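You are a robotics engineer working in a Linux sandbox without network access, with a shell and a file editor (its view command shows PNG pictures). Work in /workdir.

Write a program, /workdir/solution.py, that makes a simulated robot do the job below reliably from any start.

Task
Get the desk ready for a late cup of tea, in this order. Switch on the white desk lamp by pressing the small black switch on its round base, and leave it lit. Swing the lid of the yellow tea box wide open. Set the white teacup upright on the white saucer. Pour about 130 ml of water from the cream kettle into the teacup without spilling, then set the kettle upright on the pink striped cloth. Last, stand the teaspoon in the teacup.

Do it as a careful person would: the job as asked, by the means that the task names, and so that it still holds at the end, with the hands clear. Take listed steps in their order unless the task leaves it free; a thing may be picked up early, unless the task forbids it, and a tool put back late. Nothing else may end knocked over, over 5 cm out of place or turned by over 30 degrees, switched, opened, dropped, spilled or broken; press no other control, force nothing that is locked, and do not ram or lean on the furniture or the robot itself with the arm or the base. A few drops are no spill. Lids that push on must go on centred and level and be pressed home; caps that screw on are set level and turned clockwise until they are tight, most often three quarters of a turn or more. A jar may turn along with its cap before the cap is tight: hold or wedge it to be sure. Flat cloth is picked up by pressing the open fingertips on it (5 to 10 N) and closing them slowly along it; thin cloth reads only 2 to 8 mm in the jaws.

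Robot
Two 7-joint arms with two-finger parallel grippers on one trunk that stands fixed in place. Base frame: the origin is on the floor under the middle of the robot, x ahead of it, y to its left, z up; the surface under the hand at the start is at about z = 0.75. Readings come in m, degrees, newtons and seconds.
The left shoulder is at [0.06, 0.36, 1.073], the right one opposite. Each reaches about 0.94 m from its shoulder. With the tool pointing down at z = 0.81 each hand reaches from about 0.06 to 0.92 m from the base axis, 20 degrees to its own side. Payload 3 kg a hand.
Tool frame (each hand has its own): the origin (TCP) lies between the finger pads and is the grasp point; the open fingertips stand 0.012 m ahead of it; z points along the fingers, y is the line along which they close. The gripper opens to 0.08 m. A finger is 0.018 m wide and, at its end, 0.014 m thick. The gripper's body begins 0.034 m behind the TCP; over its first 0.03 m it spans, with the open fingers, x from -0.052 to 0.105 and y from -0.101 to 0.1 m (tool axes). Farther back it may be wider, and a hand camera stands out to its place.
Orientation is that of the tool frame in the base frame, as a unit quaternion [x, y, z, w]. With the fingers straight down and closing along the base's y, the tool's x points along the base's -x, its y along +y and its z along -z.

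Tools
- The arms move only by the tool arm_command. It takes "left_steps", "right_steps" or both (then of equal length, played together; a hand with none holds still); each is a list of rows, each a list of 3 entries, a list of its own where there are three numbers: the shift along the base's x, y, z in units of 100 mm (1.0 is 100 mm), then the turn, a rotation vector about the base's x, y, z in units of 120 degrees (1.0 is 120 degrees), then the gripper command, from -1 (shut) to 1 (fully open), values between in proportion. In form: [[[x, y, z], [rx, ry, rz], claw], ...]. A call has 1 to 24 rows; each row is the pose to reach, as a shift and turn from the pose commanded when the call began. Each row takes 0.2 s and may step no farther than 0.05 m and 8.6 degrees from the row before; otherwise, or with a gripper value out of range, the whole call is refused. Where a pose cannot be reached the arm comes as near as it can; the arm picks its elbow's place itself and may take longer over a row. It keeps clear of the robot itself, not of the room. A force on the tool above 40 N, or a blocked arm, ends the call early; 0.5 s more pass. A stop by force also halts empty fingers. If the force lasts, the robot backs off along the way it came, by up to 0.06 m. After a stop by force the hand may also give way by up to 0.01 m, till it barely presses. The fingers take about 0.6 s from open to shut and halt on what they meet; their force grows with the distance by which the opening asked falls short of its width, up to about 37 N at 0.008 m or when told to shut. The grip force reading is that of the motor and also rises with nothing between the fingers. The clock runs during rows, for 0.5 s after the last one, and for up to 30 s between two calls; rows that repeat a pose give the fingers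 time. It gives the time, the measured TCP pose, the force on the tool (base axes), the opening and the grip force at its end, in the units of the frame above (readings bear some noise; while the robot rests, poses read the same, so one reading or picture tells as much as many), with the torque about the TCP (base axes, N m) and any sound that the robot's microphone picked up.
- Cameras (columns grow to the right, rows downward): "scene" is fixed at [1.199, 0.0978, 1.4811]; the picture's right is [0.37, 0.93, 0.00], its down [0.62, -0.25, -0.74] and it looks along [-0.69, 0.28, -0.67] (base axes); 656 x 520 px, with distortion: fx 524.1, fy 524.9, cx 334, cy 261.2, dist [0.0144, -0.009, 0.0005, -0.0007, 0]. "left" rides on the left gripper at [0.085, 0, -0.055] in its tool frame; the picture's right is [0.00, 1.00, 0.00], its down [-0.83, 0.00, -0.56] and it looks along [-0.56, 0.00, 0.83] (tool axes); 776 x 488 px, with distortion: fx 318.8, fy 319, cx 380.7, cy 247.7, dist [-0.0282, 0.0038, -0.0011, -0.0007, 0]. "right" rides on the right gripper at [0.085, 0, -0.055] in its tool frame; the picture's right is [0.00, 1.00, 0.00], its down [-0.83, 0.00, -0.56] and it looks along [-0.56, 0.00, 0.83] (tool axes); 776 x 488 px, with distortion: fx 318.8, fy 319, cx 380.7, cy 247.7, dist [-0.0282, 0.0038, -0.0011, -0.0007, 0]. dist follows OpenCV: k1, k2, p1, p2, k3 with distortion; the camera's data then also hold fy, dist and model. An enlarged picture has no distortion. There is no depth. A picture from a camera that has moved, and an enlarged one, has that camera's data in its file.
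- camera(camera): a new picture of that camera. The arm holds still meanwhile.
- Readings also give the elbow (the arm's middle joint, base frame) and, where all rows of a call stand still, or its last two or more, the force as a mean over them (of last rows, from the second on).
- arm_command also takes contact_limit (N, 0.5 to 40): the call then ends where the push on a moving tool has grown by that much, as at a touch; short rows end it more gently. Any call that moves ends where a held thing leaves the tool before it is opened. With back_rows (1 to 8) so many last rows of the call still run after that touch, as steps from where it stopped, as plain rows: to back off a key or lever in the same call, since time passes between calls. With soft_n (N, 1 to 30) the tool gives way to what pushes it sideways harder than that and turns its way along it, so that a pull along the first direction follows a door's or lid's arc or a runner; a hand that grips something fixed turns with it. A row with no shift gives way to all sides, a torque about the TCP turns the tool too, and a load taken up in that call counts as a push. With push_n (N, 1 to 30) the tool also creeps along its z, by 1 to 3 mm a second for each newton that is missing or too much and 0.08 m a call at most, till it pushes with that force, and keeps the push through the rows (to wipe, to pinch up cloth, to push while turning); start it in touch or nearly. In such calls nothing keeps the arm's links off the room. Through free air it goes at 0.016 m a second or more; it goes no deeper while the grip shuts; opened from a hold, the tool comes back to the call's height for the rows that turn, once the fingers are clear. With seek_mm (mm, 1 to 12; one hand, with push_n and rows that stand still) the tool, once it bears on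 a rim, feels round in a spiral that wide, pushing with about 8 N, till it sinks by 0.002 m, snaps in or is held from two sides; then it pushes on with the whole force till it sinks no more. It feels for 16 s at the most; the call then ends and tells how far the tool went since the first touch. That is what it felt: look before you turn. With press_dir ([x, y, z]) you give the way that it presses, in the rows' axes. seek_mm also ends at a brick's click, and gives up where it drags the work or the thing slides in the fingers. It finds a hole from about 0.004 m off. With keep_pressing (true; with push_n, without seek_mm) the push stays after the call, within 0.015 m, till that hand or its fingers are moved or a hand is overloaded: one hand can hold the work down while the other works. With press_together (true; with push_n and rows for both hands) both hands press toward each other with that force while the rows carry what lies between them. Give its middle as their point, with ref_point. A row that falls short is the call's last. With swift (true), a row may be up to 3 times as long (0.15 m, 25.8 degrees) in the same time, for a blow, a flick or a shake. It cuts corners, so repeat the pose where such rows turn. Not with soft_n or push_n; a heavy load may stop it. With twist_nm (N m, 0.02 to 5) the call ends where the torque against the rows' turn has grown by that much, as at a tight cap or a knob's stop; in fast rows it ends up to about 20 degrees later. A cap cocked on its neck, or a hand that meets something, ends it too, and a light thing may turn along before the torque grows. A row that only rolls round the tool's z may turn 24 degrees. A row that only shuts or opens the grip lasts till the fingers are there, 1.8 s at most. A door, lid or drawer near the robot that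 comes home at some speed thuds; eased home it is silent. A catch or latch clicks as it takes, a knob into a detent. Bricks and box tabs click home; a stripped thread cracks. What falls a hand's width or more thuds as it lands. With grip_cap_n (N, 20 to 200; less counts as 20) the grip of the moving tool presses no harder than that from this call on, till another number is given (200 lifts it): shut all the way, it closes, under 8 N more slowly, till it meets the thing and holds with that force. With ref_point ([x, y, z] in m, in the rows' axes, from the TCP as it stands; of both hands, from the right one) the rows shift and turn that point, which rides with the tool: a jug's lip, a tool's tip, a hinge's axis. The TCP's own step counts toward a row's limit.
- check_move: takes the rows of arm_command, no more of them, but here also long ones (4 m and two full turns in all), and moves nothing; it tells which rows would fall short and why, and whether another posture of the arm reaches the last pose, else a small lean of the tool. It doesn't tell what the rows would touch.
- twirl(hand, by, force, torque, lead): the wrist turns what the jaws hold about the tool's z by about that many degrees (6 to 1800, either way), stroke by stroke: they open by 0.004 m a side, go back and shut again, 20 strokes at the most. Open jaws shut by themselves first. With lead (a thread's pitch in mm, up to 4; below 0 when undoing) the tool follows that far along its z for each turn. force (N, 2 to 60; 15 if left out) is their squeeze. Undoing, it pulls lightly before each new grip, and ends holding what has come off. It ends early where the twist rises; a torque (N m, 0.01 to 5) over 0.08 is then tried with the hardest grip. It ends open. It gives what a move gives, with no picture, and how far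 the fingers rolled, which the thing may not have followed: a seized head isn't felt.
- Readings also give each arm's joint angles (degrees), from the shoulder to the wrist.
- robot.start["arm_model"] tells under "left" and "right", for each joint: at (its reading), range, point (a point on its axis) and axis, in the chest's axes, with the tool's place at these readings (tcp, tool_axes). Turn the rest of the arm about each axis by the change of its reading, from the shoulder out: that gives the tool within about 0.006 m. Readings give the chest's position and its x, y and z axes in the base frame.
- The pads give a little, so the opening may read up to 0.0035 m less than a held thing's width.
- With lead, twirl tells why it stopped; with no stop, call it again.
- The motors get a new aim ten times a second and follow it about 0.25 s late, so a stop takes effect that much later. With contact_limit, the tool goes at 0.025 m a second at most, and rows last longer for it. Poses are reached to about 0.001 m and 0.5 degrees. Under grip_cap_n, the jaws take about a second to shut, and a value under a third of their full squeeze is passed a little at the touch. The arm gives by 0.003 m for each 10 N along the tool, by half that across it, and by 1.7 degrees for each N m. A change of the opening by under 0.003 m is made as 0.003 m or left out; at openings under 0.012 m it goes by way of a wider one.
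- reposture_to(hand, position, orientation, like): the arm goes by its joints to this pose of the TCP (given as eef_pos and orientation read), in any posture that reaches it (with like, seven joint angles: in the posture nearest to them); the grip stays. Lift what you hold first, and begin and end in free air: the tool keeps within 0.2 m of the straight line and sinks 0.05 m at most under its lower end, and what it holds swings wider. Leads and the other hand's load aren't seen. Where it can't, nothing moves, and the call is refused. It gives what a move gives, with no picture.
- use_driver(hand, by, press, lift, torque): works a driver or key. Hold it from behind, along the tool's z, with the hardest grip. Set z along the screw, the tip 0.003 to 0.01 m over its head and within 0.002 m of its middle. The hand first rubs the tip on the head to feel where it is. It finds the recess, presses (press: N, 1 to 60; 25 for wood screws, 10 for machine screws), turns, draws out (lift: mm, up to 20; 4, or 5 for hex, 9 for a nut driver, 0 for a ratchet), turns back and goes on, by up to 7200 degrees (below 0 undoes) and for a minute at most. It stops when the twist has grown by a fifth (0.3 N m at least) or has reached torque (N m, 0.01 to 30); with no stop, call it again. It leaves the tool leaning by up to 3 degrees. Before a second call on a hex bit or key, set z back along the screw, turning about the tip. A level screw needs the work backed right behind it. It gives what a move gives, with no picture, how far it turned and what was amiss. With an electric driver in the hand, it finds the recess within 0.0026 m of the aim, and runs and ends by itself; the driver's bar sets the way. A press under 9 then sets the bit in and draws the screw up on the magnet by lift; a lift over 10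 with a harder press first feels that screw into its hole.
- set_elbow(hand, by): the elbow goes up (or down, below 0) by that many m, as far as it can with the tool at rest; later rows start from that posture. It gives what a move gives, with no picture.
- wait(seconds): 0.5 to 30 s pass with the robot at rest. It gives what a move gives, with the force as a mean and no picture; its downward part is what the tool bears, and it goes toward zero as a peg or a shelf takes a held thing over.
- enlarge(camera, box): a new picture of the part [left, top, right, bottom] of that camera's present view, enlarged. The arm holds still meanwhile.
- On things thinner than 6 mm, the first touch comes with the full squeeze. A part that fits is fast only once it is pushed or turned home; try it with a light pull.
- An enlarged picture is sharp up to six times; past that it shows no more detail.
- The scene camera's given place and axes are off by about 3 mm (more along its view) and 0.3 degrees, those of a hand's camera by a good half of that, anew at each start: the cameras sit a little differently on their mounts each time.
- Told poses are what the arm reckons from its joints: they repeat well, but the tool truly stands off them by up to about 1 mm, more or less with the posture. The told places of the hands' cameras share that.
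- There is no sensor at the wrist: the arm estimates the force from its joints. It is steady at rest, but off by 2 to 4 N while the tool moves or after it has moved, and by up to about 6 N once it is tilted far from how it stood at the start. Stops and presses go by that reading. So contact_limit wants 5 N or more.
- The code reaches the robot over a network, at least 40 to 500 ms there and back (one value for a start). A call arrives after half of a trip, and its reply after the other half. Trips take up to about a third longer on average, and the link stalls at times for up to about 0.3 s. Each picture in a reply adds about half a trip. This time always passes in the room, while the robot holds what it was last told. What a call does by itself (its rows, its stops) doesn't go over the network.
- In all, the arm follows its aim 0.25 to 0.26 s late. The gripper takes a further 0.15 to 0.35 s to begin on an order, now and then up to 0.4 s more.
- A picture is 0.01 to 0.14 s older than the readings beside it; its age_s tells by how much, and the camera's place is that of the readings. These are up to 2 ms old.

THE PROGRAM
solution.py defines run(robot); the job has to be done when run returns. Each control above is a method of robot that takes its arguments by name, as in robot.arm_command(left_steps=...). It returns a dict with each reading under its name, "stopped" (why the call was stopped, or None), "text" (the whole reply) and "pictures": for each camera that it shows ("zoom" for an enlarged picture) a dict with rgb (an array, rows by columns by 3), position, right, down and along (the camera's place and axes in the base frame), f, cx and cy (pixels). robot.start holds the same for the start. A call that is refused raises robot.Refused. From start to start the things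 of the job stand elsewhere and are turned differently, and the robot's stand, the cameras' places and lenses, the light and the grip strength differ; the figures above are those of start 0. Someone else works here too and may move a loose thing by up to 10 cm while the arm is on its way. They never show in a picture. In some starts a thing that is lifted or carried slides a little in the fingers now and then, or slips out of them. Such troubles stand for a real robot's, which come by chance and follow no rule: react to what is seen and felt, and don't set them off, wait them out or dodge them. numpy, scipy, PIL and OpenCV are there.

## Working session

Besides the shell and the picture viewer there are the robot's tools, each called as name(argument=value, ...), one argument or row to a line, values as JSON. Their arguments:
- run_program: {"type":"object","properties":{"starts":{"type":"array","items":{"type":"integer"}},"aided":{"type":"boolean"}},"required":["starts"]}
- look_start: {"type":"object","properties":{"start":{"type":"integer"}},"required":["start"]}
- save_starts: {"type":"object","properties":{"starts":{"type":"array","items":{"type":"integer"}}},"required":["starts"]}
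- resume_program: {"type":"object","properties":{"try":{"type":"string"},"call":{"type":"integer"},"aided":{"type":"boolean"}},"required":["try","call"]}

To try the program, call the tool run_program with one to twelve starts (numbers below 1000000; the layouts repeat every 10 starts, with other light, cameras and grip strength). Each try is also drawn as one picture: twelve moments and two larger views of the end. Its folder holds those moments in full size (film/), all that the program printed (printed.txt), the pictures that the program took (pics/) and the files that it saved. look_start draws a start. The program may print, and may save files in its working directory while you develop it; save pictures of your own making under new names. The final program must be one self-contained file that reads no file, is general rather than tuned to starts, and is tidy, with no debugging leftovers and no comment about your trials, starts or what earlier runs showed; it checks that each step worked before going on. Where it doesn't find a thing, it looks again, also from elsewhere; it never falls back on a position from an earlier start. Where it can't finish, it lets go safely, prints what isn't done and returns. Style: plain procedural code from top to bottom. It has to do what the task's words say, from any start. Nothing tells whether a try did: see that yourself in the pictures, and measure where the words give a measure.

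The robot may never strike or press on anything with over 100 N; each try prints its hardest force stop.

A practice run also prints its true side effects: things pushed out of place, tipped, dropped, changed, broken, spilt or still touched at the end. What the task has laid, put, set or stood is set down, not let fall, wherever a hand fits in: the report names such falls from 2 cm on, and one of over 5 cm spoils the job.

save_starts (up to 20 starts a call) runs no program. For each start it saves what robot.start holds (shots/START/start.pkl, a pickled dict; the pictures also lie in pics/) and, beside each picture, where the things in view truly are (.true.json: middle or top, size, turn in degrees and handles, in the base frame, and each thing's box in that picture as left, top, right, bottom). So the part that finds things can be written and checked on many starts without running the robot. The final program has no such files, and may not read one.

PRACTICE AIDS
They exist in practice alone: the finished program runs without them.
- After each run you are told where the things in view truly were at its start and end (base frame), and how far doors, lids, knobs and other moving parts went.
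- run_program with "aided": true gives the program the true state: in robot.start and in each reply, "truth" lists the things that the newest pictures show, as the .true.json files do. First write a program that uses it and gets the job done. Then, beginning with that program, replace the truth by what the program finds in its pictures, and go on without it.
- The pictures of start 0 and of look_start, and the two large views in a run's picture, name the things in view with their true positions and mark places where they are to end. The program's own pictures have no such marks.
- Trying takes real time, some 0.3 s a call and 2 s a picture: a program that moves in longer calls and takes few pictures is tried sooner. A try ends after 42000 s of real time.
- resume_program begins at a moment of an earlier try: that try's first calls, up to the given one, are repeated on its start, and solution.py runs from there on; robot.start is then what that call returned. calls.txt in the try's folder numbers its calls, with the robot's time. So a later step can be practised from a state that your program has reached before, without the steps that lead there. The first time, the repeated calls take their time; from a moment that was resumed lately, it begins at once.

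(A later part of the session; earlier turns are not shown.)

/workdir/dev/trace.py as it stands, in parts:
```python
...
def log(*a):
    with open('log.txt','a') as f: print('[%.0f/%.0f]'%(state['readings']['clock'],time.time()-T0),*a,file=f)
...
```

run_program(
  starts=[40,41,42,43,44,45,46,47,48,49],
  aided=true,
)

```text
start 40: the program ran to its end; ended at 1317 s after 548 calls; force stops 0; side effects: spilled 51 ml or g; kettle was dropped, not set down; something was spilt; picture: runs/032_start40/film.png
truly, at the start (base frame, m): desk lamp switch middle [0.749, 0.585, 0.772], slid to -0.0 (shut 0.0, open 0.002); tea box lid middle [0.544, 0.445, 0.8], turned to -0.0 degrees (shut 0.0, open 115.0); teacup middle [0.436, 0.391, 0.781], turned 140.0 degrees; saucer middle [0.608, 0.269, 0.76], turned -45.0 degrees; kettle middle [0.373, 0.168, 0.848], turned 121.0 degrees; dish cloth middle [0.643, 0.007, 0.753], its own corners [[0.535, 0.008, 0.751], [0.539, 0.003, 0.753], [0.542, 0.006, 0.754], [0.543, 0.011, 0.756]], 27% lying open; teaspoon middle [0.778, 0.176, 0.757], turned 59.0 degrees; kettle lid middle [0.387, 0.144, 0.949], turned to -0.0 degrees (shut 0.0, open 82.0); tea box middle [0.544, 0.446, 0.774], turned -45.0 degrees; kettle switch middle [0.444, 0.238, 0.772], turned to -0.0 degrees (shut 0.0, open 14.0); desk lamp middle [0.686, 0.644, 0.978], turned -100.0 degrees
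truly, at the end (base frame, m): desk lamp switch middle [0.749, 0.585, 0.772], slid to -0.0 (shut 0.0, open 0.002); tea box lid middle [0.58, 0.482, 0.83], turned to 107.4 degrees (shut 0.0, open 115.0); teacup middle [0.602, 0.278, 0.787], turned 130.0 degrees; saucer middle [0.608, 0.269, 0.76], turned -45.0 degrees; kettle middle [0.252, 0.546, 0.098], turned 91.0 degrees; dish cloth middle [0.643, 0.007, 0.753], its own corners [[0.535, 0.008, 0.751], [0.539, 0.003, 0.753], [0.542, 0.006, 0.754], [0.543, 0.011, 0.756]], 27% lying open; teaspoon middle [0.778, 0.176, 0.757], turned 59.0 degrees
truly, parts that move: desk lamp switch slides from 0 (shut) to 2 (open) mm: -0 at the start, -0 to 2 on the way, -0 at the end; tea box lid turns from 0 (shut) to 115 (open) degrees: -0 at the start, -0 to 107.4 on the way, 107.4 at the end; kettle lid turns from 0 (shut) to 82 (open) degrees: -0 at the start, -0 to -0 on the way, -0 at the end; kettle switch turns from 0 (shut) to 14 (open) degrees: -0 at the start, -0 to -0 on the way, -0 at the end; scale power key slides from 0 (shut) to 2 (open) mm: -0 at the start, -0 to -0 on the way, -0 at the end; left desk drawer slides from 0 (shut) to 320 (open) mm: 0 at the start, 0 to 0 on the way, 0 at the end; scale tare key slides from 0 (shut) to 2 (open) mm: -0 at the start, -0 to -0 on the way, -0 at the end
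Trouble while trying to pour the water: the kettle slipped out of the fingers.
Trouble while trying to pour the water: the kettle was never where it had been seen.
Trouble while trying to pour the water: the kettle was never where it had been seen.
Trouble while trying to pour the water: the kettle was never where it had been seen.
Not done: pour the water; set the kettle on the cloth; stand the spoon in the cup.

start 41: the program ran to its end; ended at 429 s after 231 calls; force stops 0; side effects: none; picture: runs/032_start41/film.png
truly, at the start (base frame, m): desk lamp switch middle [0.893, -0.216, 0.772], slid to -0.0 (shut 0.0, open 0.002); tea box lid middle [0.649, -0.17, 0.8], turned to -0.0 degrees (shut 0.0, open 115.0); teacup middle [0.412, -0.163, 0.781], turned -86.0 degrees; saucer middle [0.57, -0.34, 0.76], turned -90.0 degrees; kettle middle [0.359, -0.367, 0.848], turned 177.0 degrees; dish cloth middle [0.41, -0.55, 0.753], its own corners [[0.334, -0.473, 0.751], [0.333, -0.48, 0.753], [0.337, -0.479, 0.754], [0.341, -0.476, 0.756]], 27% lying open; teaspoon middle [0.616, -0.496, 0.757], turned -8.0 degrees; kettle lid middle [0.387, -0.369, 0.949], turned to -0.0 degrees (shut 0.0, open 82.0); kettle switch middle [0.34, -0.27, 0.772], turned to -0.0 degrees (shut 0.0, open 14.0)
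truly, at the end (base frame, m): desk lamp switch middle [0.893, -0.216, 0.772], slid to -0.0 (shut 0.0, open 0.002); tea box lid middle [0.7, -0.17, 0.829], turned to 112.6 degrees (shut 0.0, open 115.0); teacup middle [0.573, -0.351, 0.787], turned -84.0 degrees; saucer middle [0.57, -0.34, 0.76], turned -90.0 degrees; kettle middle [0.416, -0.521, 0.852], turned 89.0 degrees; dish cloth middle [0.41, -0.547, 0.752], its own corners [[0.333, -0.471, 0.751], [0.332, -0.477, 0.753], [0.337, -0.477, 0.755], [0.341, -0.474, 0.757]], 27% lying open; teaspoon middle [0.543, -0.321, 0.811], turned -20.0 degrees; kettle lid middle [0.416, -0.549, 0.953], turned to -0.0 degrees (shut 0.0, open 82.0)
truly, parts that move: desk lamp switch slides from 0 (shut) to 2 (open) mm: -0 at the start, -0 to 2 on the way, -0 at the end; tea box lid turns from 0 (shut) to 115 (open) degrees: -0 at the start, -0 to 112.6 on the way, 112.6 at the end; kettle lid turns from 0 (shut) to 82 (open) degrees: -0 at the start, -0 to -0 on the way, -0 at the end; kettle switch turns from 0 (shut) to 14 (open) degrees: -0 at the start, -0 to -0 on the way, 0 at the end; scale power key slides from 0 (shut) to 2 (open) mm: -0 at the start, -0 to -0 on the way, -0 at the end; scale tare key slides from 0 (shut) to 2 (open) mm: -0 at the start, -0 to -0 on the way, -0 at the end
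The desk is ready; the cup holds about 128 ml.

start 42: the program ran to its end; ended at 1016 s after 469 calls; force stops 0; side effects: none; picture: runs/032_start42/film.png
truly, at the start (base frame, m): desk lamp switch middle [0.893, -0.167, 0.772], slid to -0.0 (shut 0.0, open 0.002); tea box lid middle [0.649, -0.12, 0.8], turned to -0.0 degrees (shut 0.0, open 115.0); teacup middle [0.485, -0.103, 0.781], turned 21.0 degrees; saucer middle [0.57, -0.29, 0.76], turned -90.0 degrees; kettle middle [0.391, -0.29, 0.848], turned 0.0 degrees; dish cloth middle [0.41, -0.5, 0.753], its own corners [[0.334, -0.423, 0.751], [0.333, -0.43, 0.753], [0.337, -0.429, 0.754], [0.341, -0.426, 0.756]], 27% lying open; teaspoon middle [0.6, -0.44, 0.757], turned 90.0 degrees; kettle lid middle [0.363, -0.29, 0.949], turned to -0.0 degrees (shut 0.0, open 82.0); kettle switch middle [0.415, -0.387, 0.772], turned to -0.0 degrees (shut 0.0, open 14.0); tea box middle [0.65, -0.12, 0.774], turned -90.0 degrees; scale power key middle [0.588, -0.554, 0.766], slid to -0.0 (shut 0.0, open 0.002)
truly, at the end (base frame, m): desk lamp switch middle [0.893, -0.167, 0.772], slid to -0.0 (shut 0.0, open 0.002); tea box lid middle [0.7, -0.12, 0.83], turned to 106.8 degrees (shut 0.0, open 115.0); teacup middle [0.575, -0.279, 0.787], turned 53.0 degrees; saucer middle [0.57, -0.29, 0.76], turned -90.0 degrees; kettle middle [0.391, -0.529, 0.852], turned -130.0 degrees; dish cloth middle [0.411, -0.499, 0.752], its own corners [[0.334, -0.422, 0.751], [0.334, -0.429, 0.753], [0.338, -0.428, 0.755], [0.342, -0.425, 0.757]], 27% lying open; teaspoon middle [0.566, -0.32, 0.811], turned 88.0 degrees; kettle lid middle [0.409, -0.509, 0.953], turned to -0.0 degrees (shut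 0.0, open 82.0)
truly, parts that move: desk lamp switch slides from 0 (shut) to 2 (open) mm: -0 at the start, -0 to 2 on the way, -0 at the end; tea box lid turns from 0 (shut) to 115 (open) degrees: -0 at the start, -0 to 106.8 on the way, 106.8 at the end; kettle lid turns from 0 (shut) to 82 (open) degrees: -0 at the start, -0 to -0 on the way, -0 at the end; kettle switch turns from 0 (shut) to 14 (open) degrees: -0 at the start, -0 to -0 on the way, 0 at the end; scale power key slides from 0 (shut) to 2 (open) mm: -0 at the start, -0 to -0 on the way, -0 at the end; scale tare key slides from 0 (shut) to 2 (open) mm: -0 at the start, -0 to -0 on the way, -0 at the end; exercise book cover turns from 180 (shut) to 0 (open) degrees: 0 at the start, 0 to 0 on the way, 0 at the end
Trouble while trying to set the cup on the saucer: the cup was never where it had been seen.
Trouble while trying to set the cup on the saucer: the cup was never where it had been seen.
Trouble while trying to set the cup on the saucer: the cup was never where it had been seen.
The desk is ready; the cup holds about 148 ml.

start 43: the program ran to its end; ended at 426 s after 240 calls; force stops 0; side effects: none; picture: runs/032_start43/film.png
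truly, at the start (base frame, m): desk lamp switch middle [0.943, -0.216, 0.772], slid to -0.0 (shut 0.0, open 0.002); tea box lid middle [0.699, -0.17, 0.8], turned to -0.0 degrees (shut 0.0, open 115.0); teacup middle [0.333, -0.147, 0.781], turned 69.0 degrees; saucer middle [0.62, -0.34, 0.76], turned -90.0 degrees; kettle middle [0.441, -0.34, 0.848], turned 0.0 degrees; dish cloth middle [0.46, -0.55, 0.753], its own corners [[0.384, -0.473, 0.751], [0.383, -0.48, 0.753], [0.387, -0.479, 0.754], [0.391, -0.476, 0.756]], 27% lying open; teaspoon middle [0.618, -0.494, 0.757], turned 32.0 degrees; kettle lid middle [0.413, -0.339, 0.949], turned to -0.0 degrees (shut 0.0, open 82.0); kettle switch middle [0.465, -0.437, 0.772], turned to -0.0 degrees (shut 0.0, open 14.0); tea box middle [0.7, -0.17, 0.774], turned -90.0 degrees
truly, at the end (base frame, m): desk lamp switch middle [0.943, -0.216, 0.772], slid to -0.0 (shut 0.0, open 0.002); tea box lid middle [0.749, -0.17, 0.829], turned to 113.0 degrees (shut 0.0, open 115.0); teacup middle [0.632, -0.336, 0.787], turned 28.0 degrees; saucer middle [0.62, -0.34, 0.76], turned -90.0 degrees; kettle middle [0.438, -0.53, 0.852], turned 141.0 degrees; dish cloth middle [0.46, -0.551, 0.752], its own corners [[0.383, -0.476, 0.751], [0.383, -0.482, 0.753], [0.387, -0.482, 0.756], [0.391, -0.479, 0.759]], 27% lying open; teaspoon middle [0.639, -0.368, 0.811], turned 122.0 degrees
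truly, parts that move: desk lamp switch slides from 0 (shut) to 2 (open) mm: -0 at the start, -0 to 1.1 on the way, -0 at the end; tea box lid turns from 0 (shut) to 115 (open) degrees: -0 at the start, -0 to 113 on the way, 113 at the end; kettle lid turns from 0 (shut) to 82 (open) degrees: -0 at the start, -0 to -0 on the way, -0 at the end; kettle switch turns from 0 (shut) to 14 (open) degrees: -0 at the start, -0 to -0 on the way, 0 at the end; left desk drawer slides from 0 (shut) to 320 (open) mm: 0 at the start, 0 to 0 on the way, 0 at the end; scale power key slides from 0 (shut) to 2 (open) mm: -0 at the start, -0 to -0 on the way, -0 at the end; scale tare key slides from 0 (shut) to 2 (open) mm: -0 at the start, -0 to -0 on the way, -0 at the end
The desk is ready; the cup holds about 158 ml.

start 44: the program ran to its end; ended at 406 s after 241 calls; force stops 0; side effects: none; picture: runs/032_start44/film.png
truly, at the start (base frame, m): desk lamp switch middle [0.893, -0.166, 0.772], slid to -0.0 (shut 0.0, open 0.002); tea box lid middle [0.649, -0.12, 0.8], turned to -0.0 degrees (shut 0.0, open 115.0); teacup middle [0.362, -0.096, 0.781], turned -161.0 degrees; saucer middle [0.57, -0.29, 0.76], turned -90.0 degrees; kettle middle [0.345, -0.289, 0.848], turned 21.0 degrees; dish cloth middle [0.41, -0.5, 0.753], its own corners [[0.334, -0.423, 0.751], [0.333, -0.43, 0.753], [0.337, -0.429, 0.754], [0.341, -0.426, 0.756]], 27% lying open; teaspoon middle [0.615, -0.468, 0.757], turned 6.0 degrees; kettle lid middle [0.319, -0.298, 0.949], turned to -0.0 degrees (shut 0.0, open 82.0); kettle switch middle [0.402, -0.37, 0.772], turned to -0.0 degrees (shut 0.0, open 14.0); scale power key middle [0.588, -0.554, 0.766], slid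 to -0.0 (shut 0.0, open 0.002); tea box middle [0.65, -0.12, 0.774], turned -90.0 degrees; scale tare key middle [0.573, -0.665, 0.766], slid to -0.0 (shut 0.0, open 0.002)
truly, at the end (base frame, m): desk lamp switch middle [0.893, -0.166, 0.772], slid to -0.0 (shut 0.0, open 0.002); tea box lid middle [0.697, -0.12, 0.829], turned to 112.3 degrees (shut 0.0, open 115.0); teacup middle [0.567, -0.302, 0.787], turned -113.0 degrees; saucer middle [0.57, -0.29, 0.76], turned -90.0 degrees; kettle middle [0.386, -0.483, 0.852], turned 139.0 degrees; dish cloth middle [0.41, -0.499, 0.752], its own corners [[0.334, -0.423, 0.751], [0.333, -0.429, 0.753], [0.338, -0.429, 0.756], [0.342, -0.426, 0.758]], 27% lying open; teaspoon middle [0.562, -0.26, 0.811], turned -62.0 degrees; kettle lid middle [0.407, -0.502, 0.953], turned to -0.0 degrees (shut 0.0, open 82.0)
truly, parts that move: desk lamp switch slides from 0 (shut) to 2 (open) mm: -0 at the start, -0 to 1.7 on the way, -0 at the end; tea box lid turns from 0 (shut) to 115 (open) degrees: -0 at the start, -0 to 112.3 on the way, 112.3 at the end; kettle lid turns from 0 (shut) to 82 (open) degrees: -0 at the start, -0 to -0 on the way, -0 at the end; kettle switch turns from 0 (shut) to 14 (open) degrees: -0 at the start, -0 to -0 on the way, 0 at the end; scale power key slides from 0 (shut) to 2 (open) mm: -0 at the start, -0 to -0 on the way, -0 at the end; scale tare key slides from 0 (shut) to 2 (open) mm: -0 at the start, -0 to -0 on the way, -0 at the end
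The desk is ready; the cup holds about 125 ml.

start 45: the program ran to its end; ended at 379 s after 226 calls; force stops 0; side effects: none; picture: runs/032_start45/film.png
truly, at the start (base frame, m): desk lamp switch middle [0.749, 0.585, 0.772], slid to -0.0 (shut 0.0, open 0.002); tea box lid middle [0.544, 0.445, 0.8], turned to -0.0 degrees (shut 0.0, open 115.0); teacup middle [0.319, 0.197, 0.781], turned -134.0 degrees; saucer middle [0.608, 0.269, 0.76], turned -45.0 degrees; kettle middle [0.482, 0.143, 0.848], turned 45.0 degrees; dish cloth middle [0.643, 0.007, 0.753], its own corners [[0.535, 0.008, 0.751], [0.539, 0.003, 0.753], [0.542, 0.006, 0.754], [0.543, 0.011, 0.756]], 27% lying open; teaspoon middle [0.768, 0.191, 0.757], turned 35.0 degrees; kettle lid middle [0.462, 0.123, 0.949], turned to -0.0 degrees (shut 0.0, open 82.0); kettle switch middle [0.567, 0.091, 0.772], turned to -0.0 degrees (shut 0.0, open 14.0); tea box middle [0.544, 0.446, 0.774], turned -45.0 degrees
truly, at the end (base frame, m): desk lamp switch middle [0.749, 0.585, 0.772], slid to -0.0 (shut 0.0, open 0.002); tea box lid middle [0.58, 0.481, 0.829], turned to 112.4 degrees (shut 0.0, open 115.0); teacup middle [0.614, 0.258, 0.787], turned -56.0 degrees; saucer middle [0.608, 0.269, 0.76], turned -45.0 degrees; kettle middle [0.618, 0.013, 0.852], turned 158.0 degrees; dish cloth middle [0.642, 0.008, 0.752], its own corners [[0.534, 0.008, 0.751], [0.539, 0.003, 0.753], [0.541, 0.006, 0.755], [0.542, 0.011, 0.757]], 27% lying open; teaspoon middle [0.581, 0.25, 0.811], turned 33.0 degrees
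truly, parts that move: desk lamp switch slides from 0 (shut) to 2 (open) mm: -0 at the start, -0 to 2 on the way, -0 at the end; tea box lid turns from 0 (shut) to 115 (open) degrees: -0 at the start, -0 to 112.4 on the way, 112.4 at the end; kettle lid turns from 0 (shut) to 82 (open) degrees: -0 at the start, -0 to -0 on the way, -0 at the end; kettle switch turns from 0 (shut) to 14 (open) degrees: -0 at the start, -0 to -0 on the way, 0 at the end; scale power key slides from 0 (shut) to 2 (open) mm: -0 at the start, -0 to -0 on the way, -0 at the end; scale tare key slides from 0 (shut) to 2 (open) mm: -0 at the start, -0 to -0 on the way, -0 at the end; left desk drawer slides from 0 (shut) to 320 (open) mm: 0 at the start, 0 to 0 on the way, 0 at the end
The desk is ready; the cup holds about 134 ml.

start 46: the program ran to its end; ended at 395 s after 215 calls; force stops 0; side effects: none; picture: runs/032_start46/film.png
truly, at the start (base frame, m): desk lamp switch middle [0.893, -0.167, 0.772], slid to -0.0 (shut 0.0, open 0.002); tea box lid middle [0.649, -0.12, 0.8], turned to -0.0 degrees (shut 0.0, open 115.0); teacup middle [0.452, -0.094, 0.781], turned -145.0 degrees; saucer middle [0.57, -0.29, 0.76], turned -90.0 degrees; kettle middle [0.391, -0.29, 0.848], turned 0.0 degrees; dish cloth middle [0.41, -0.5, 0.753], its own corners [[0.334, -0.423, 0.751], [0.333, -0.43, 0.753], [0.337, -0.429, 0.754], [0.341, -0.426, 0.756]], 27% lying open; teaspoon middle [0.615, -0.45, 0.757], turned -21.0 degrees; kettle lid middle [0.363, -0.29, 0.949], turned to -0.0 degrees (shut 0.0, open 82.0); kettle switch middle [0.415, -0.387, 0.772], turned to -0.0 degrees (shut 0.0, open 14.0); tea box middle [0.65, -0.12, 0.774], turned -90.0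 degrees; scale power key middle [0.588, -0.554, 0.766], slid to -0.0 (shut 0.0, open 0.002)
truly, at the end (base frame, m): desk lamp switch middle [0.893, -0.167, 0.772], slid to -0.0 (shut 0.0, open 0.002); tea box lid middle [0.698, -0.12, 0.829], turned to 110.7 degrees (shut 0.0, open 115.0); teacup middle [0.567, -0.302, 0.787], turned -101.0 degrees; saucer middle [0.57, -0.29, 0.76], turned -90.0 degrees; kettle middle [0.394, -0.533, 0.852], turned -127.0 degrees; dish cloth middle [0.411, -0.498, 0.752], its own corners [[0.335, -0.422, 0.751], [0.334, -0.428, 0.753], [0.338, -0.428, 0.754], [0.342, -0.425, 0.757]], 26% lying open; teaspoon middle [0.54, -0.279, 0.811], turned -24.0 degrees; kettle lid middle [0.411, -0.512, 0.953], turned to -0.0 degrees (shut 0.0, open 82.0)
truly, parts that move: desk lamp switch slides from 0 (shut) to 2 (open) mm: -0 at the start, -0 to 2 on the way, -0 at the end; tea box lid turns from 0 (shut) to 115 (open) degrees: -0 at the start, -0 to 110.7 on the way, 110.7 at the end; kettle lid turns from 0 (shut) to 82 (open) degrees: -0 at the start, -0 to -0 on the way, -0 at the end; kettle switch turns from 0 (shut) to 14 (open) degrees: -0 at the start, -0 to -0 on the way, 0 at the end; scale power key slides from 0 (shut) to 2 (open) mm: -0 at the start, -0 to -0 on the way, -0 at the end; scale tare key slides from 0 (shut) to 2 (open) mm: -0 at the start, -0 to -0 on the way, -0 at the end
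The desk is ready; the cup holds about 130 ml.

start 47: the program ran to its end; ended at 616 s after 274 calls; force stops 0; side effects: none; picture: runs/032_start47/film.png
truly, at the start (base frame, m): desk lamp switch middle [0.893, -0.166, 0.772], slid to -0.0 (shut 0.0, open 0.002); tea box lid middle [0.649, -0.12, 0.8], turned to -0.0 degrees (shut 0.0, open 115.0); teacup middle [0.382, -0.112, 0.781], turned -133.0 degrees; saucer middle [0.593, -0.262, 0.76], turned -180.0 degrees; kettle middle [0.323, -0.332, 0.848], turned 179.0 degrees; dish cloth middle [0.41, -0.5, 0.753], its own corners [[0.334, -0.423, 0.751], [0.333, -0.43, 0.753], [0.337, -0.429, 0.754], [0.341, -0.426, 0.756]], 27% lying open; teaspoon middle [0.568, -0.475, 0.757], turned 168.0 degrees; kettle lid middle [0.351, -0.332, 0.949], turned to -0.0 degrees (shut 0.0, open 82.0); scale power key middle [0.588, -0.554, 0.766], slid to -0.0 (shut 0.0, open 0.002); scale tare key middle [0.573, -0.665, 0.766], slid to -0.0 (shut 0.0, open 0.002); desk scale middle [0.656, -0.62, 0.759], turned -98.0 degrees; tea box middle [0.65, -0.12, 0.774], turned -90.0 degrees; kettle switch middle [0.3, -0.235, 0.772], turned to -0.0 degrees (shut 0.0, open 14.0); wallet middle [0.775, -0.45, 0.759], turned -78.0 degrees
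truly, at the end (base frame, m): desk lamp switch middle [0.893, -0.166, 0.772], slid to -0.0 (shut 0.0, open 0.002); tea box lid middle [0.698, -0.12, 0.829], turned to 112.8 degrees (shut 0.0, open 115.0); teacup middle [0.593, -0.273, 0.787], turned -91.0 degrees; saucer middle [0.593, -0.262, 0.76], turned -180.0 degrees; kettle middle [0.328, -0.314, 0.848], turned 142.0 degrees; dish cloth middle [0.41, -0.5, 0.753], its own corners [[0.334, -0.423, 0.751], [0.333, -0.43, 0.753], [0.337, -0.429, 0.754], [0.341, -0.426, 0.756]], 27% lying open; teaspoon middle [0.568, -0.475, 0.757], turned 168.0 degrees; kettle lid middle [0.349, -0.331, 0.949], turned to -0.0 degrees (shut 0.0, open 82.0)
truly, parts that move: desk lamp switch slides from 0 (shut) to 2 (open) mm: -0 at the start, -0 to 2 on the way, -0 at the end; tea box lid turns from 0 (shut) to 115 (open) degrees: -0 at the start, -0 to 112.8 on the way, 112.8 at the end; kettle lid turns from 0 (shut) to 82 (open) degrees: -0 at the start, -0 to -0 on the way, -0 at the end; scale power key slides from 0 (shut) to 2 (open) mm: -0 at the start, -0 to -0 on the way, -0 at the end; scale tare key slides from 0 (shut) to 2 (open) mm: -0 at the start, -0 to -0 on the way, -0 at the end; kettle switch turns from 0 (shut) to 14 (open) degrees: -0 at the start, -0 to -0 on the way, 0 at the end
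Trouble while trying to pour the water: the kettle was never where it had been seen.
Trouble while trying to pour the water: the kettle was never where it had been seen.
Trouble while trying to pour the water: the kettle was never where it had been seen.
Trouble while trying to pour the water: the kettle was never where it had been seen.
Not done: pour the water; set the kettle on the cloth; stand the spoon in the cup.

start 48: the program ran to its end; ended at 478 s after 242 calls; force stops 0; side effects: none; picture: runs/032_start48/film.png
truly, at the start (base frame, m): desk lamp switch middle [0.893, -0.117, 0.772], slid to -0.0 (shut 0.0, open 0.002); tea box lid middle [0.649, -0.07, 0.8], turned to -0.0 degrees (shut 0.0, open 115.0); teacup middle [0.516, -0.038, 0.781], turned 2.0 degrees; saucer middle [0.57, -0.24, 0.76], turned -90.0 degrees; kettle middle [0.338, -0.106, 0.848], turned 80.0 degrees; dish cloth middle [0.41, -0.45, 0.753], its own corners [[0.334, -0.373, 0.751], [0.333, -0.38, 0.753], [0.337, -0.379, 0.754], [0.341, -0.376, 0.756]], 27% lying open; teaspoon middle [0.604, -0.439, 0.757], turned 170.0 degrees; kettle lid middle [0.333, -0.134, 0.949], turned to -0.0 degrees (shut 0.0, open 82.0); kettle switch middle [0.438, -0.099, 0.772], turned to -0.0 degrees (shut 0.0, open 14.0); scale power key middle [0.588, -0.504, 0.766], slid to -0.0 (shut 0.0, open 0.002); game console middle [0.74, -0.26, 0.767], turned -90.0 degrees; tea box middle [0.65, -0.07, 0.774], turned -90.0 degrees; scale tare key middle [0.572, -0.615, 0.766], slid to -0.0 (shut 0.0, open 0.002); desk scale middle [0.655, -0.57, 0.759], turned -98.0 degrees
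truly, at the end (base frame, m): desk lamp switch middle [0.893, -0.117, 0.772], slid to -0.0 (shut 0.0, open 0.002); tea box lid middle [0.702, -0.071, 0.83], turned to 105.0 degrees (shut 0.0, open 115.0); teacup middle [0.583, -0.241, 0.787], turned 5.0 degrees; saucer middle [0.57, -0.24, 0.76], turned -90.0 degrees; kettle middle [0.387, -0.433, 0.852], turned 142.0 degrees; dish cloth middle [0.41, -0.45, 0.752], its own corners [[0.333, -0.374, 0.751], [0.332, -0.381, 0.753], [0.337, -0.38, 0.756], [0.34, -0.377, 0.758]], 27% lying open; teaspoon middle [0.601, -0.25, 0.811], turned 165.0 degrees; kettle lid middle [0.408, -0.45, 0.953], turned to -0.0 degrees (shut 0.0, open 82.0)
truly, parts that move: desk lamp switch slides from 0 (shut) to 2 (open) mm: -0 at the start, -0 to 2 on the way, -0 at the end; tea box lid turns from 0 (shut) to 115 (open) degrees: -0 at the start, -0 to 105 on the way, 105 at the end; kettle lid turns from 0 (shut) to 82 (open) degrees: -0 at the start, -0 to -0 on the way, -0 at the end; kettle switch turns from 0 (shut) to 14 (open) degrees: -0 at the start, -0 to -0 on the way, 0 at the end; scale power key slides from 0 (shut) to 2 (open) mm: -0 at the start, -0 to -0 on the way, -0 at the end; scale tare key slides from 0 (shut) to 2 (open) mm: -0 at the start, -0 to -0 on the way, -0 at the end
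The desk is ready; the cup holds about 125 ml.

start 49: the program ran to its end; ended at 453 s after 268 calls; force stops 0; side effects: none; picture: runs/032_start49/film.png
truly, at the start (base frame, m): desk lamp switch middle [0.893, -0.166, 0.772], slid to -0.0 (shut 0.0, open 0.002); tea box lid middle [0.649, -0.12, 0.8], turned to -0.0 degrees (shut 0.0, open 115.0); teacup middle [0.39, -0.129, 0.781], turned -96.0 degrees; saucer middle [0.57, -0.29, 0.76], turned -90.0 degrees; kettle middle [0.391, -0.29, 0.848], turned 0.0 degrees; dish cloth middle [0.41, -0.5, 0.753], its own corners [[0.334, -0.423, 0.751], [0.333, -0.43, 0.753], [0.337, -0.429, 0.754], [0.341, -0.426, 0.756]], 27% lying open; teaspoon middle [0.59, -0.411, 0.757], turned -5.0 degrees; kettle lid middle [0.363, -0.289, 0.949], turned to -0.0 degrees (shut 0.0, open 82.0); kettle switch middle [0.415, -0.387, 0.772], turned to -0.0 degrees (shut 0.0, open 14.0); tea box middle [0.65, -0.12, 0.774], turned -90.0 degrees; scale power key middle [0.588, -0.554, 0.766], slid to -0.0 (shut 0.0, open 0.002); desk lamp middle [0.89, -0.081, 0.978], turned -145.0 degrees; game console middle [0.74, -0.31, 0.767], turned -90.0 degrees; scale tare key middle [0.573, -0.665, 0.766], slid to -0.0 (shut 0.0, open 0.002); desk scale middle [0.656, -0.62, 0.759], turned -98.0 degrees; wallet middle [0.775, -0.45, 0.759], turned -78.0 degrees
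truly, at the end (base frame, m): desk lamp switch middle [0.893, -0.166, 0.772], slid to -0.0 (shut 0.0, open 0.002); tea box lid middle [0.696, -0.12, 0.829], turned to 113.0 degrees (shut 0.0, open 115.0); teacup middle [0.572, -0.301, 0.787], turned -96.0 degrees; saucer middle [0.57, -0.29, 0.76], turned -90.0 degrees; kettle middle [0.4, -0.541, 0.852], turned -115.0 degrees; dish cloth middle [0.409, -0.498, 0.752], its own corners [[0.334, -0.42, 0.751], [0.333, -0.427, 0.753], [0.337, -0.426, 0.754], [0.341, -0.423, 0.757]], 27% lying open; teaspoon middle [0.564, -0.319, 0.811], turned 69.0 degrees; kettle lid middle [0.412, -0.517, 0.953], turned to -0.0 degrees (shut 0.0, open 82.0)
truly, parts that move: desk lamp switch slides from 0 (shut) to 2 (open) mm: -0 at the start, -0 to 2 on the way, -0 at the end; tea box lid turns from 0 (shut) to 115 (open) degrees: -0 at the start, -0 to 113 on the way, 113 at the end; kettle lid turns from 0 (shut) to 82 (open) degrees: -0 at the start, -0 to -0 on the way, -0 at the end; kettle switch turns from 0 (shut) to 14 (open) degrees: -0 at the start, -0 to -0 on the way, 0 at the end; scale power key slides from 0 (shut) to 2 (open) mm: -0 at the start, -0 to -0 on the way, -0 at the end; scale tare key slides from 0 (shut) to 2 (open) mm: -0 at the start, -0 to -0 on the way, -0 at the end; exercise book cover turns from 180 (shut) to 0 (open) degrees: 0 at the start, 0 to 0 on the way, 0 at the end
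The desk is ready; the cup holds about 151 ml.
```

```bash
cd /workdir; cat > dev/lg.sh <<'E'
#!/bin/bash
# lg.sh run [from-regex] [n]: compact log
sed -n "/${2:-.}/,\$p" /workdir/runs/$1/log.txt | sed 's/stopped in row/stop/; s/ hand): the force on.*'"'"'\]/)]/; s/\/[0-9]*\]/]/; s/  */ /g; s/\[ /[/g' | cut -c1-${W:-170} | head -${3:-400}
E
bash dev/lg.sh 032_start40 "POUR THE" 22; echo; bash dev/lg.sh 032_start47 "POUR THE" 22; echo;  bash dev/lg.sh 032_start42 "SET THE CUP" 16
```

```text
[185] POUR THE WATER
[185] plan get at the kettle left ease 1.00 cost 1.28 clear 0.044
[203] close kettle [1 -3 0] m 0.85 s 0.90
[206] close kettle [1 -3 0] m 0.98 s 0.77
[209] close kettle [2 -2 0] m 0.89 s 0.65
[214] grasped kettle w 0.0230
[221] PRINT Trouble while trying to pour the water: the kettle slipped out of the fingers.
[233] locate kettle False [152 -394 30] m 0.00 s 1.36
[233] locate box True [-7 -9 0] m 1.58 s 1.38
[233] POUR THE WATER
[233] locate kettle thorough False [152 -394 30] m 0.00 s 1.36
[246] locate kettle thorough False [152 -394 30] m 0.03 s 0.96
[256] locate kettle thorough False [152 -394 30] m 0.00 s 0.96
[263] locate kettle thorough False [152 -394 30] m 0.12 s 0.96
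[274] locate kettle thorough False [152 -394 30] m 0.02 s 0.83
[274] SEEK kettle False
[274] plan get at the kettle left ease 0.96 cost 1.52 clear 0.014
[289] close kettle MISS [152 -394 30] m 0.00 s 0.96
[295] locate kettle False [152 -394 30] m 0.00 s 1.36
[295] locate box True [-7 -9 0] m 1.57 s 1.38
[295] locate kettle thorough False [152 -394 30] m -0.00 s 1.44
[307] locate kettle thorough False [152 -394 30] m 0.00 s 0.82

[157] POUR THE WATER
[157] plan get at the kettle left ease 0.87 cost 0.33
[176] close kettle [2 1 0] m 1.08 s 0.72
[178] close kettle [1 1 0] m 1.20 s 0.71
[183] grasped kettle w 0.0241
[191] close kettle [0 0 0] m 0.82 s 0.75
[196] plan get at the kettle right ease 1.00 cost 0.50 clear 0.014
[207] close kettle MISS [0 0 0] m 0.54 s 0.86
[213] plan get at the kettle right ease 1.00 cost 0.58 clear 0.014
[230] close kettle MISS [0 0 0] m 0.48 s 0.86
[236] plan get at the kettle right ease 1.00 cost 0.58 clear 0.014
[251] close kettle MISS [0 0 0] m 0.40 s 0.85
[258] plan get at the kettle right ease 1.00 cost 0.66 clear 0.014
[273] close kettle MISS [0 0 0] m 0.36 s 0.86
[279] plan get at the kettle right ease 1.00 cost 0.79 clear 0.014
[294] close kettle MISS [0 0 0] m 0.30 s 0.86
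[299] PRINT Trouble while trying to pour the water: the kettle was never where it had been seen.
[299] POUR THE WATER
[299] plan get at the kettle right ease 1.00 cost 0.58 clear 0.014
[320] close kettle MISS [0 0 0] m 0.23 s 0.86
[326] plan get at the kettle right ease 1.00 cost 0.52 clear 0.014
[340] close kettle MISS [0 0 0] m 0.23 s 0.85

[126] SET THE CUP ON THE SAUCER
[126] locate cup thorough True [0 3 -102] m 0.75 s 1.23
[126] plan get at the cup right ease 0.59 cost 0.30
[143] close cup [3 2 -102] m 0.59 s 1.00
[146] close cup MISS [3 2 -102] m 0.29 s 0.87
[155] locate cup True [3 2 -102] m 0.66 s 1.23
[155] locate box True [-10 1 0] m 0.91 s 1.46
[155] locate cup thorough True [3 2 -101] m 0.66 s 1.23
[155] plan get at the cup right ease 0.62 cost 0.33
[172] close cup MISS [3 2 -101] m 0.42 s 0.98
[178] locate cup True [3 2 -102] m 0.56 s 1.23
[178] locate box True [-10 1 0] m 0.91 s 1.46
[178] locate cup thorough True [3 2 -102] m 0.56 s 1.23
[178] plan get at the cup right ease 0.60 cost 0.38
[196] close cup MISS [3 2 -102] m 0.49 s 1.00
[202] locate cup False [3 2 -102] m 0.46 s 1.23
```

```bash
cd /workdir && for s in 41 42 43 44 45 46 48 49; do echo "== $s"; W=600 bash dev/lg.sh 032_start$s | grep "variant\|watcher\|HOLD\|POUR [0-9]\|calib end\|FINAL\|final\|NO FRAME"; done
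```

```text
== 41
[16] variant False 0.008
[255] watcher scene dist 0.92 el 48 cup [2 -2 0] scene shift [[4, 1], [4, -1], [5, -1], [6, -1], [6, 2]]
[304] POUR 0:0.0/0 0:0.0/0 6:49.8/0 8:52.4/0 10:56.5/0 11:59.8/0 13:61.8/0 14:64.6/0 16:65.2/0 18:66.7/0 19:67.7/0 21:68.5/0 23:69.6/0 25:70.2/0 26:71.4/0 28:72.2/0 30:73.3/13 31:74.3/26 33:74.9/49 34:74.9/68 36:74.5/87 38:74.8/92 39:75.0/99 41:75.0/103 42:75.7/107 43:75.6/112 45:75.6/119 46:75.8/126 49:64.2/128
[422] FINAL ml 129
== 42
[21] variant True 0.016
[845] watcher scene dist 1.02 el 38 cup [0 2 -4] scene shift [[2, 3], [2, 4], [2, 2]]
[885] HOLD 76.3 876.1:-14.400/69.0 878.0:-14.100/103.1 879.9:-14.000/111.3 881.7:-14.100/113.0 883.6:-13.900/118.2 885.4:-14.100/119.8
[896] HOLD 77.7 888.4:-13.600/131.2 890.3:-13.500/132.6 892.1:-13.400/138.1 894.0:-13.400/141.9 895.8:-13.500/151.9
[899] calib end 147.9643365102593
[1009] FINAL ml 157
== 43
[19] variant True 0.016
[213] watcher scene dist 1.06 el 43 cup [3 0 4] scene shift [[-8, -10], [-5, -11], [0, -7], [-3, -5]]
[243] HOLD 77.3 236.5:-12.100/71.6 237.8:-12.000/83.5 239.1:-11.800/104.8 240.4:-11.800/111.0 241.7:-11.700/115.8 243.0:-11.700/119.6
[247] HOLD 78.7 245.3:-12.700/148.7 246.7:-12.800/151.2
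[249] calib end 158.25133640500866
[422] FINAL ml 167
== 44
[18] variant False 0.024
[242] watcher scene dist 1.04 el 61 cup [-1 -1 -1] scene shift [[-2, -3], [-3, -5], [1, -8], [-1, -7]]
[286] POUR 0:0.0/0 0:0.0/0 4:49.8/0 5:53.2/0 7:56.0/0 8:58.9/0 9:61.8/0 10:64.2/0 12:65.5/0 13:66.1/0 14:67.5/0 16:68.5/0 17:68.8/0 19:69.7/0 20:70.7/0 21:72.1/0 23:73.0/0 24:74.1/26 25:74.4/22 26:75.1/23 29:71.5/25 30:72.5/28 31:73.7/31 32:74.4/37 34:75.0/63 35:74.9/65 37:75.3/76 38:75.9/78 40:75.9/100 41:76.1/110 42:76.1/124 45:64.2/125
[401] FINAL ml 137
== 45
[21] variant False 0.024
[222] watcher scene dist 1.02 el 60 cup [0 0 -1] scene shift [[2, 9], [4, 8], [8, 12], [5, 9]]
[260] POUR 0:0.0/0 0:0.0/0 4:49.6/0 6:52.9/0 8:56.6/0 9:59.4/0 10:62.1/0 11:64.4/0 13:65.6/0 14:67.0/0 15:67.8/0 16:68.9/0 18:69.6/0 19:70.9/0 20:71.7/0 22:72.5/0 23:73.7/9 25:74.6/19 26:75.6/43 27:75.6/62 29:75.3/84 30:74.9/102 31:75.0/95 32:75.1/102 33:76.3/109 35:76.6/117 36:76.2/135 38:64.7/134
[374] FINAL ml 143
== 46
[19] variant True 0.016
[227] watcher left dist 0.30 el 40 cup [0 -3 1] scene shift [[-1, -9], [0, -12], [2, -15], [2, -11]]
[258] HOLD 74.3 249.5:-11.500/28.8 251.2:-11.300/43.9 252.8:-11.200/61.1 254.5:-11.200/66.7 256.1:-11.200/67.0 257.7:-11.000/72.1
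[269] HOLD 76.5 260.5:-11.500/98.5 262.2:-11.200/113.0 263.9:-11.300/114.1 265.5:-11.300/118.5 267.2:-11.200/130.4 269.0:-11.200/130.0
[272] calib end 130.42533211845836
[389] FINAL ml 136
== 48
[51] variant False 0.024
[249] watcher scene dist 1.35 el 43 cup [3 -1 -4] scene shift [[0, -6], [0, -4]]
[299] POUR 0:0.0/0 0:0.0/0 7:49.7/0 9:52.9/0 11:56.8/0 13:59.2/0 14:62.5/0 16:64.8/0 18:66.3/0 19:67.5/0 22:68.9/0 23:69.7/0 25:70.4/0 27:71.8/0 28:72.7/0 29:73.4/40 32:71.9/26 33:73.0/40 35:74.0/57 36:74.0/72 38:74.3/88 40:74.5/107 42:74.2/112 43:74.0/114 45:74.3/116 46:75.0/127 49:62.9/125
[470] FINAL ml 137
== 49
[18] variant True 0.016
[210] watcher scene dist 1.06 el 41 cup [1 -2 32] scene shift [[6, 1], [7, 4], [4, 5]]
[239] HOLD 76.3 232.3:-13.000/29.9 233.6:-12.900/22.5 234.9:-12.900/39.2 236.2:-12.800/29.8 237.5:-12.900/31.6 238.8:-12.800/35.1
[248] HOLD 78.5 241.1:-13.300/49.9 242.4:-13.100/85.4 243.7:-13.100/94.9 245.1:-13.000/98.7 246.4:-12.900/105.9 247.7:-12.900/102.2
[257] HOLD 79.9 250.0:-13.200/121.0 251.4:-13.100/133.1 252.7:-13.100/140.4 254.1:-13.200/143.1 255.4:-13.100/144.8 256.8:-13.100/150.7
[259] calib end 150.85692043964417
[446] FINAL ml 157
```

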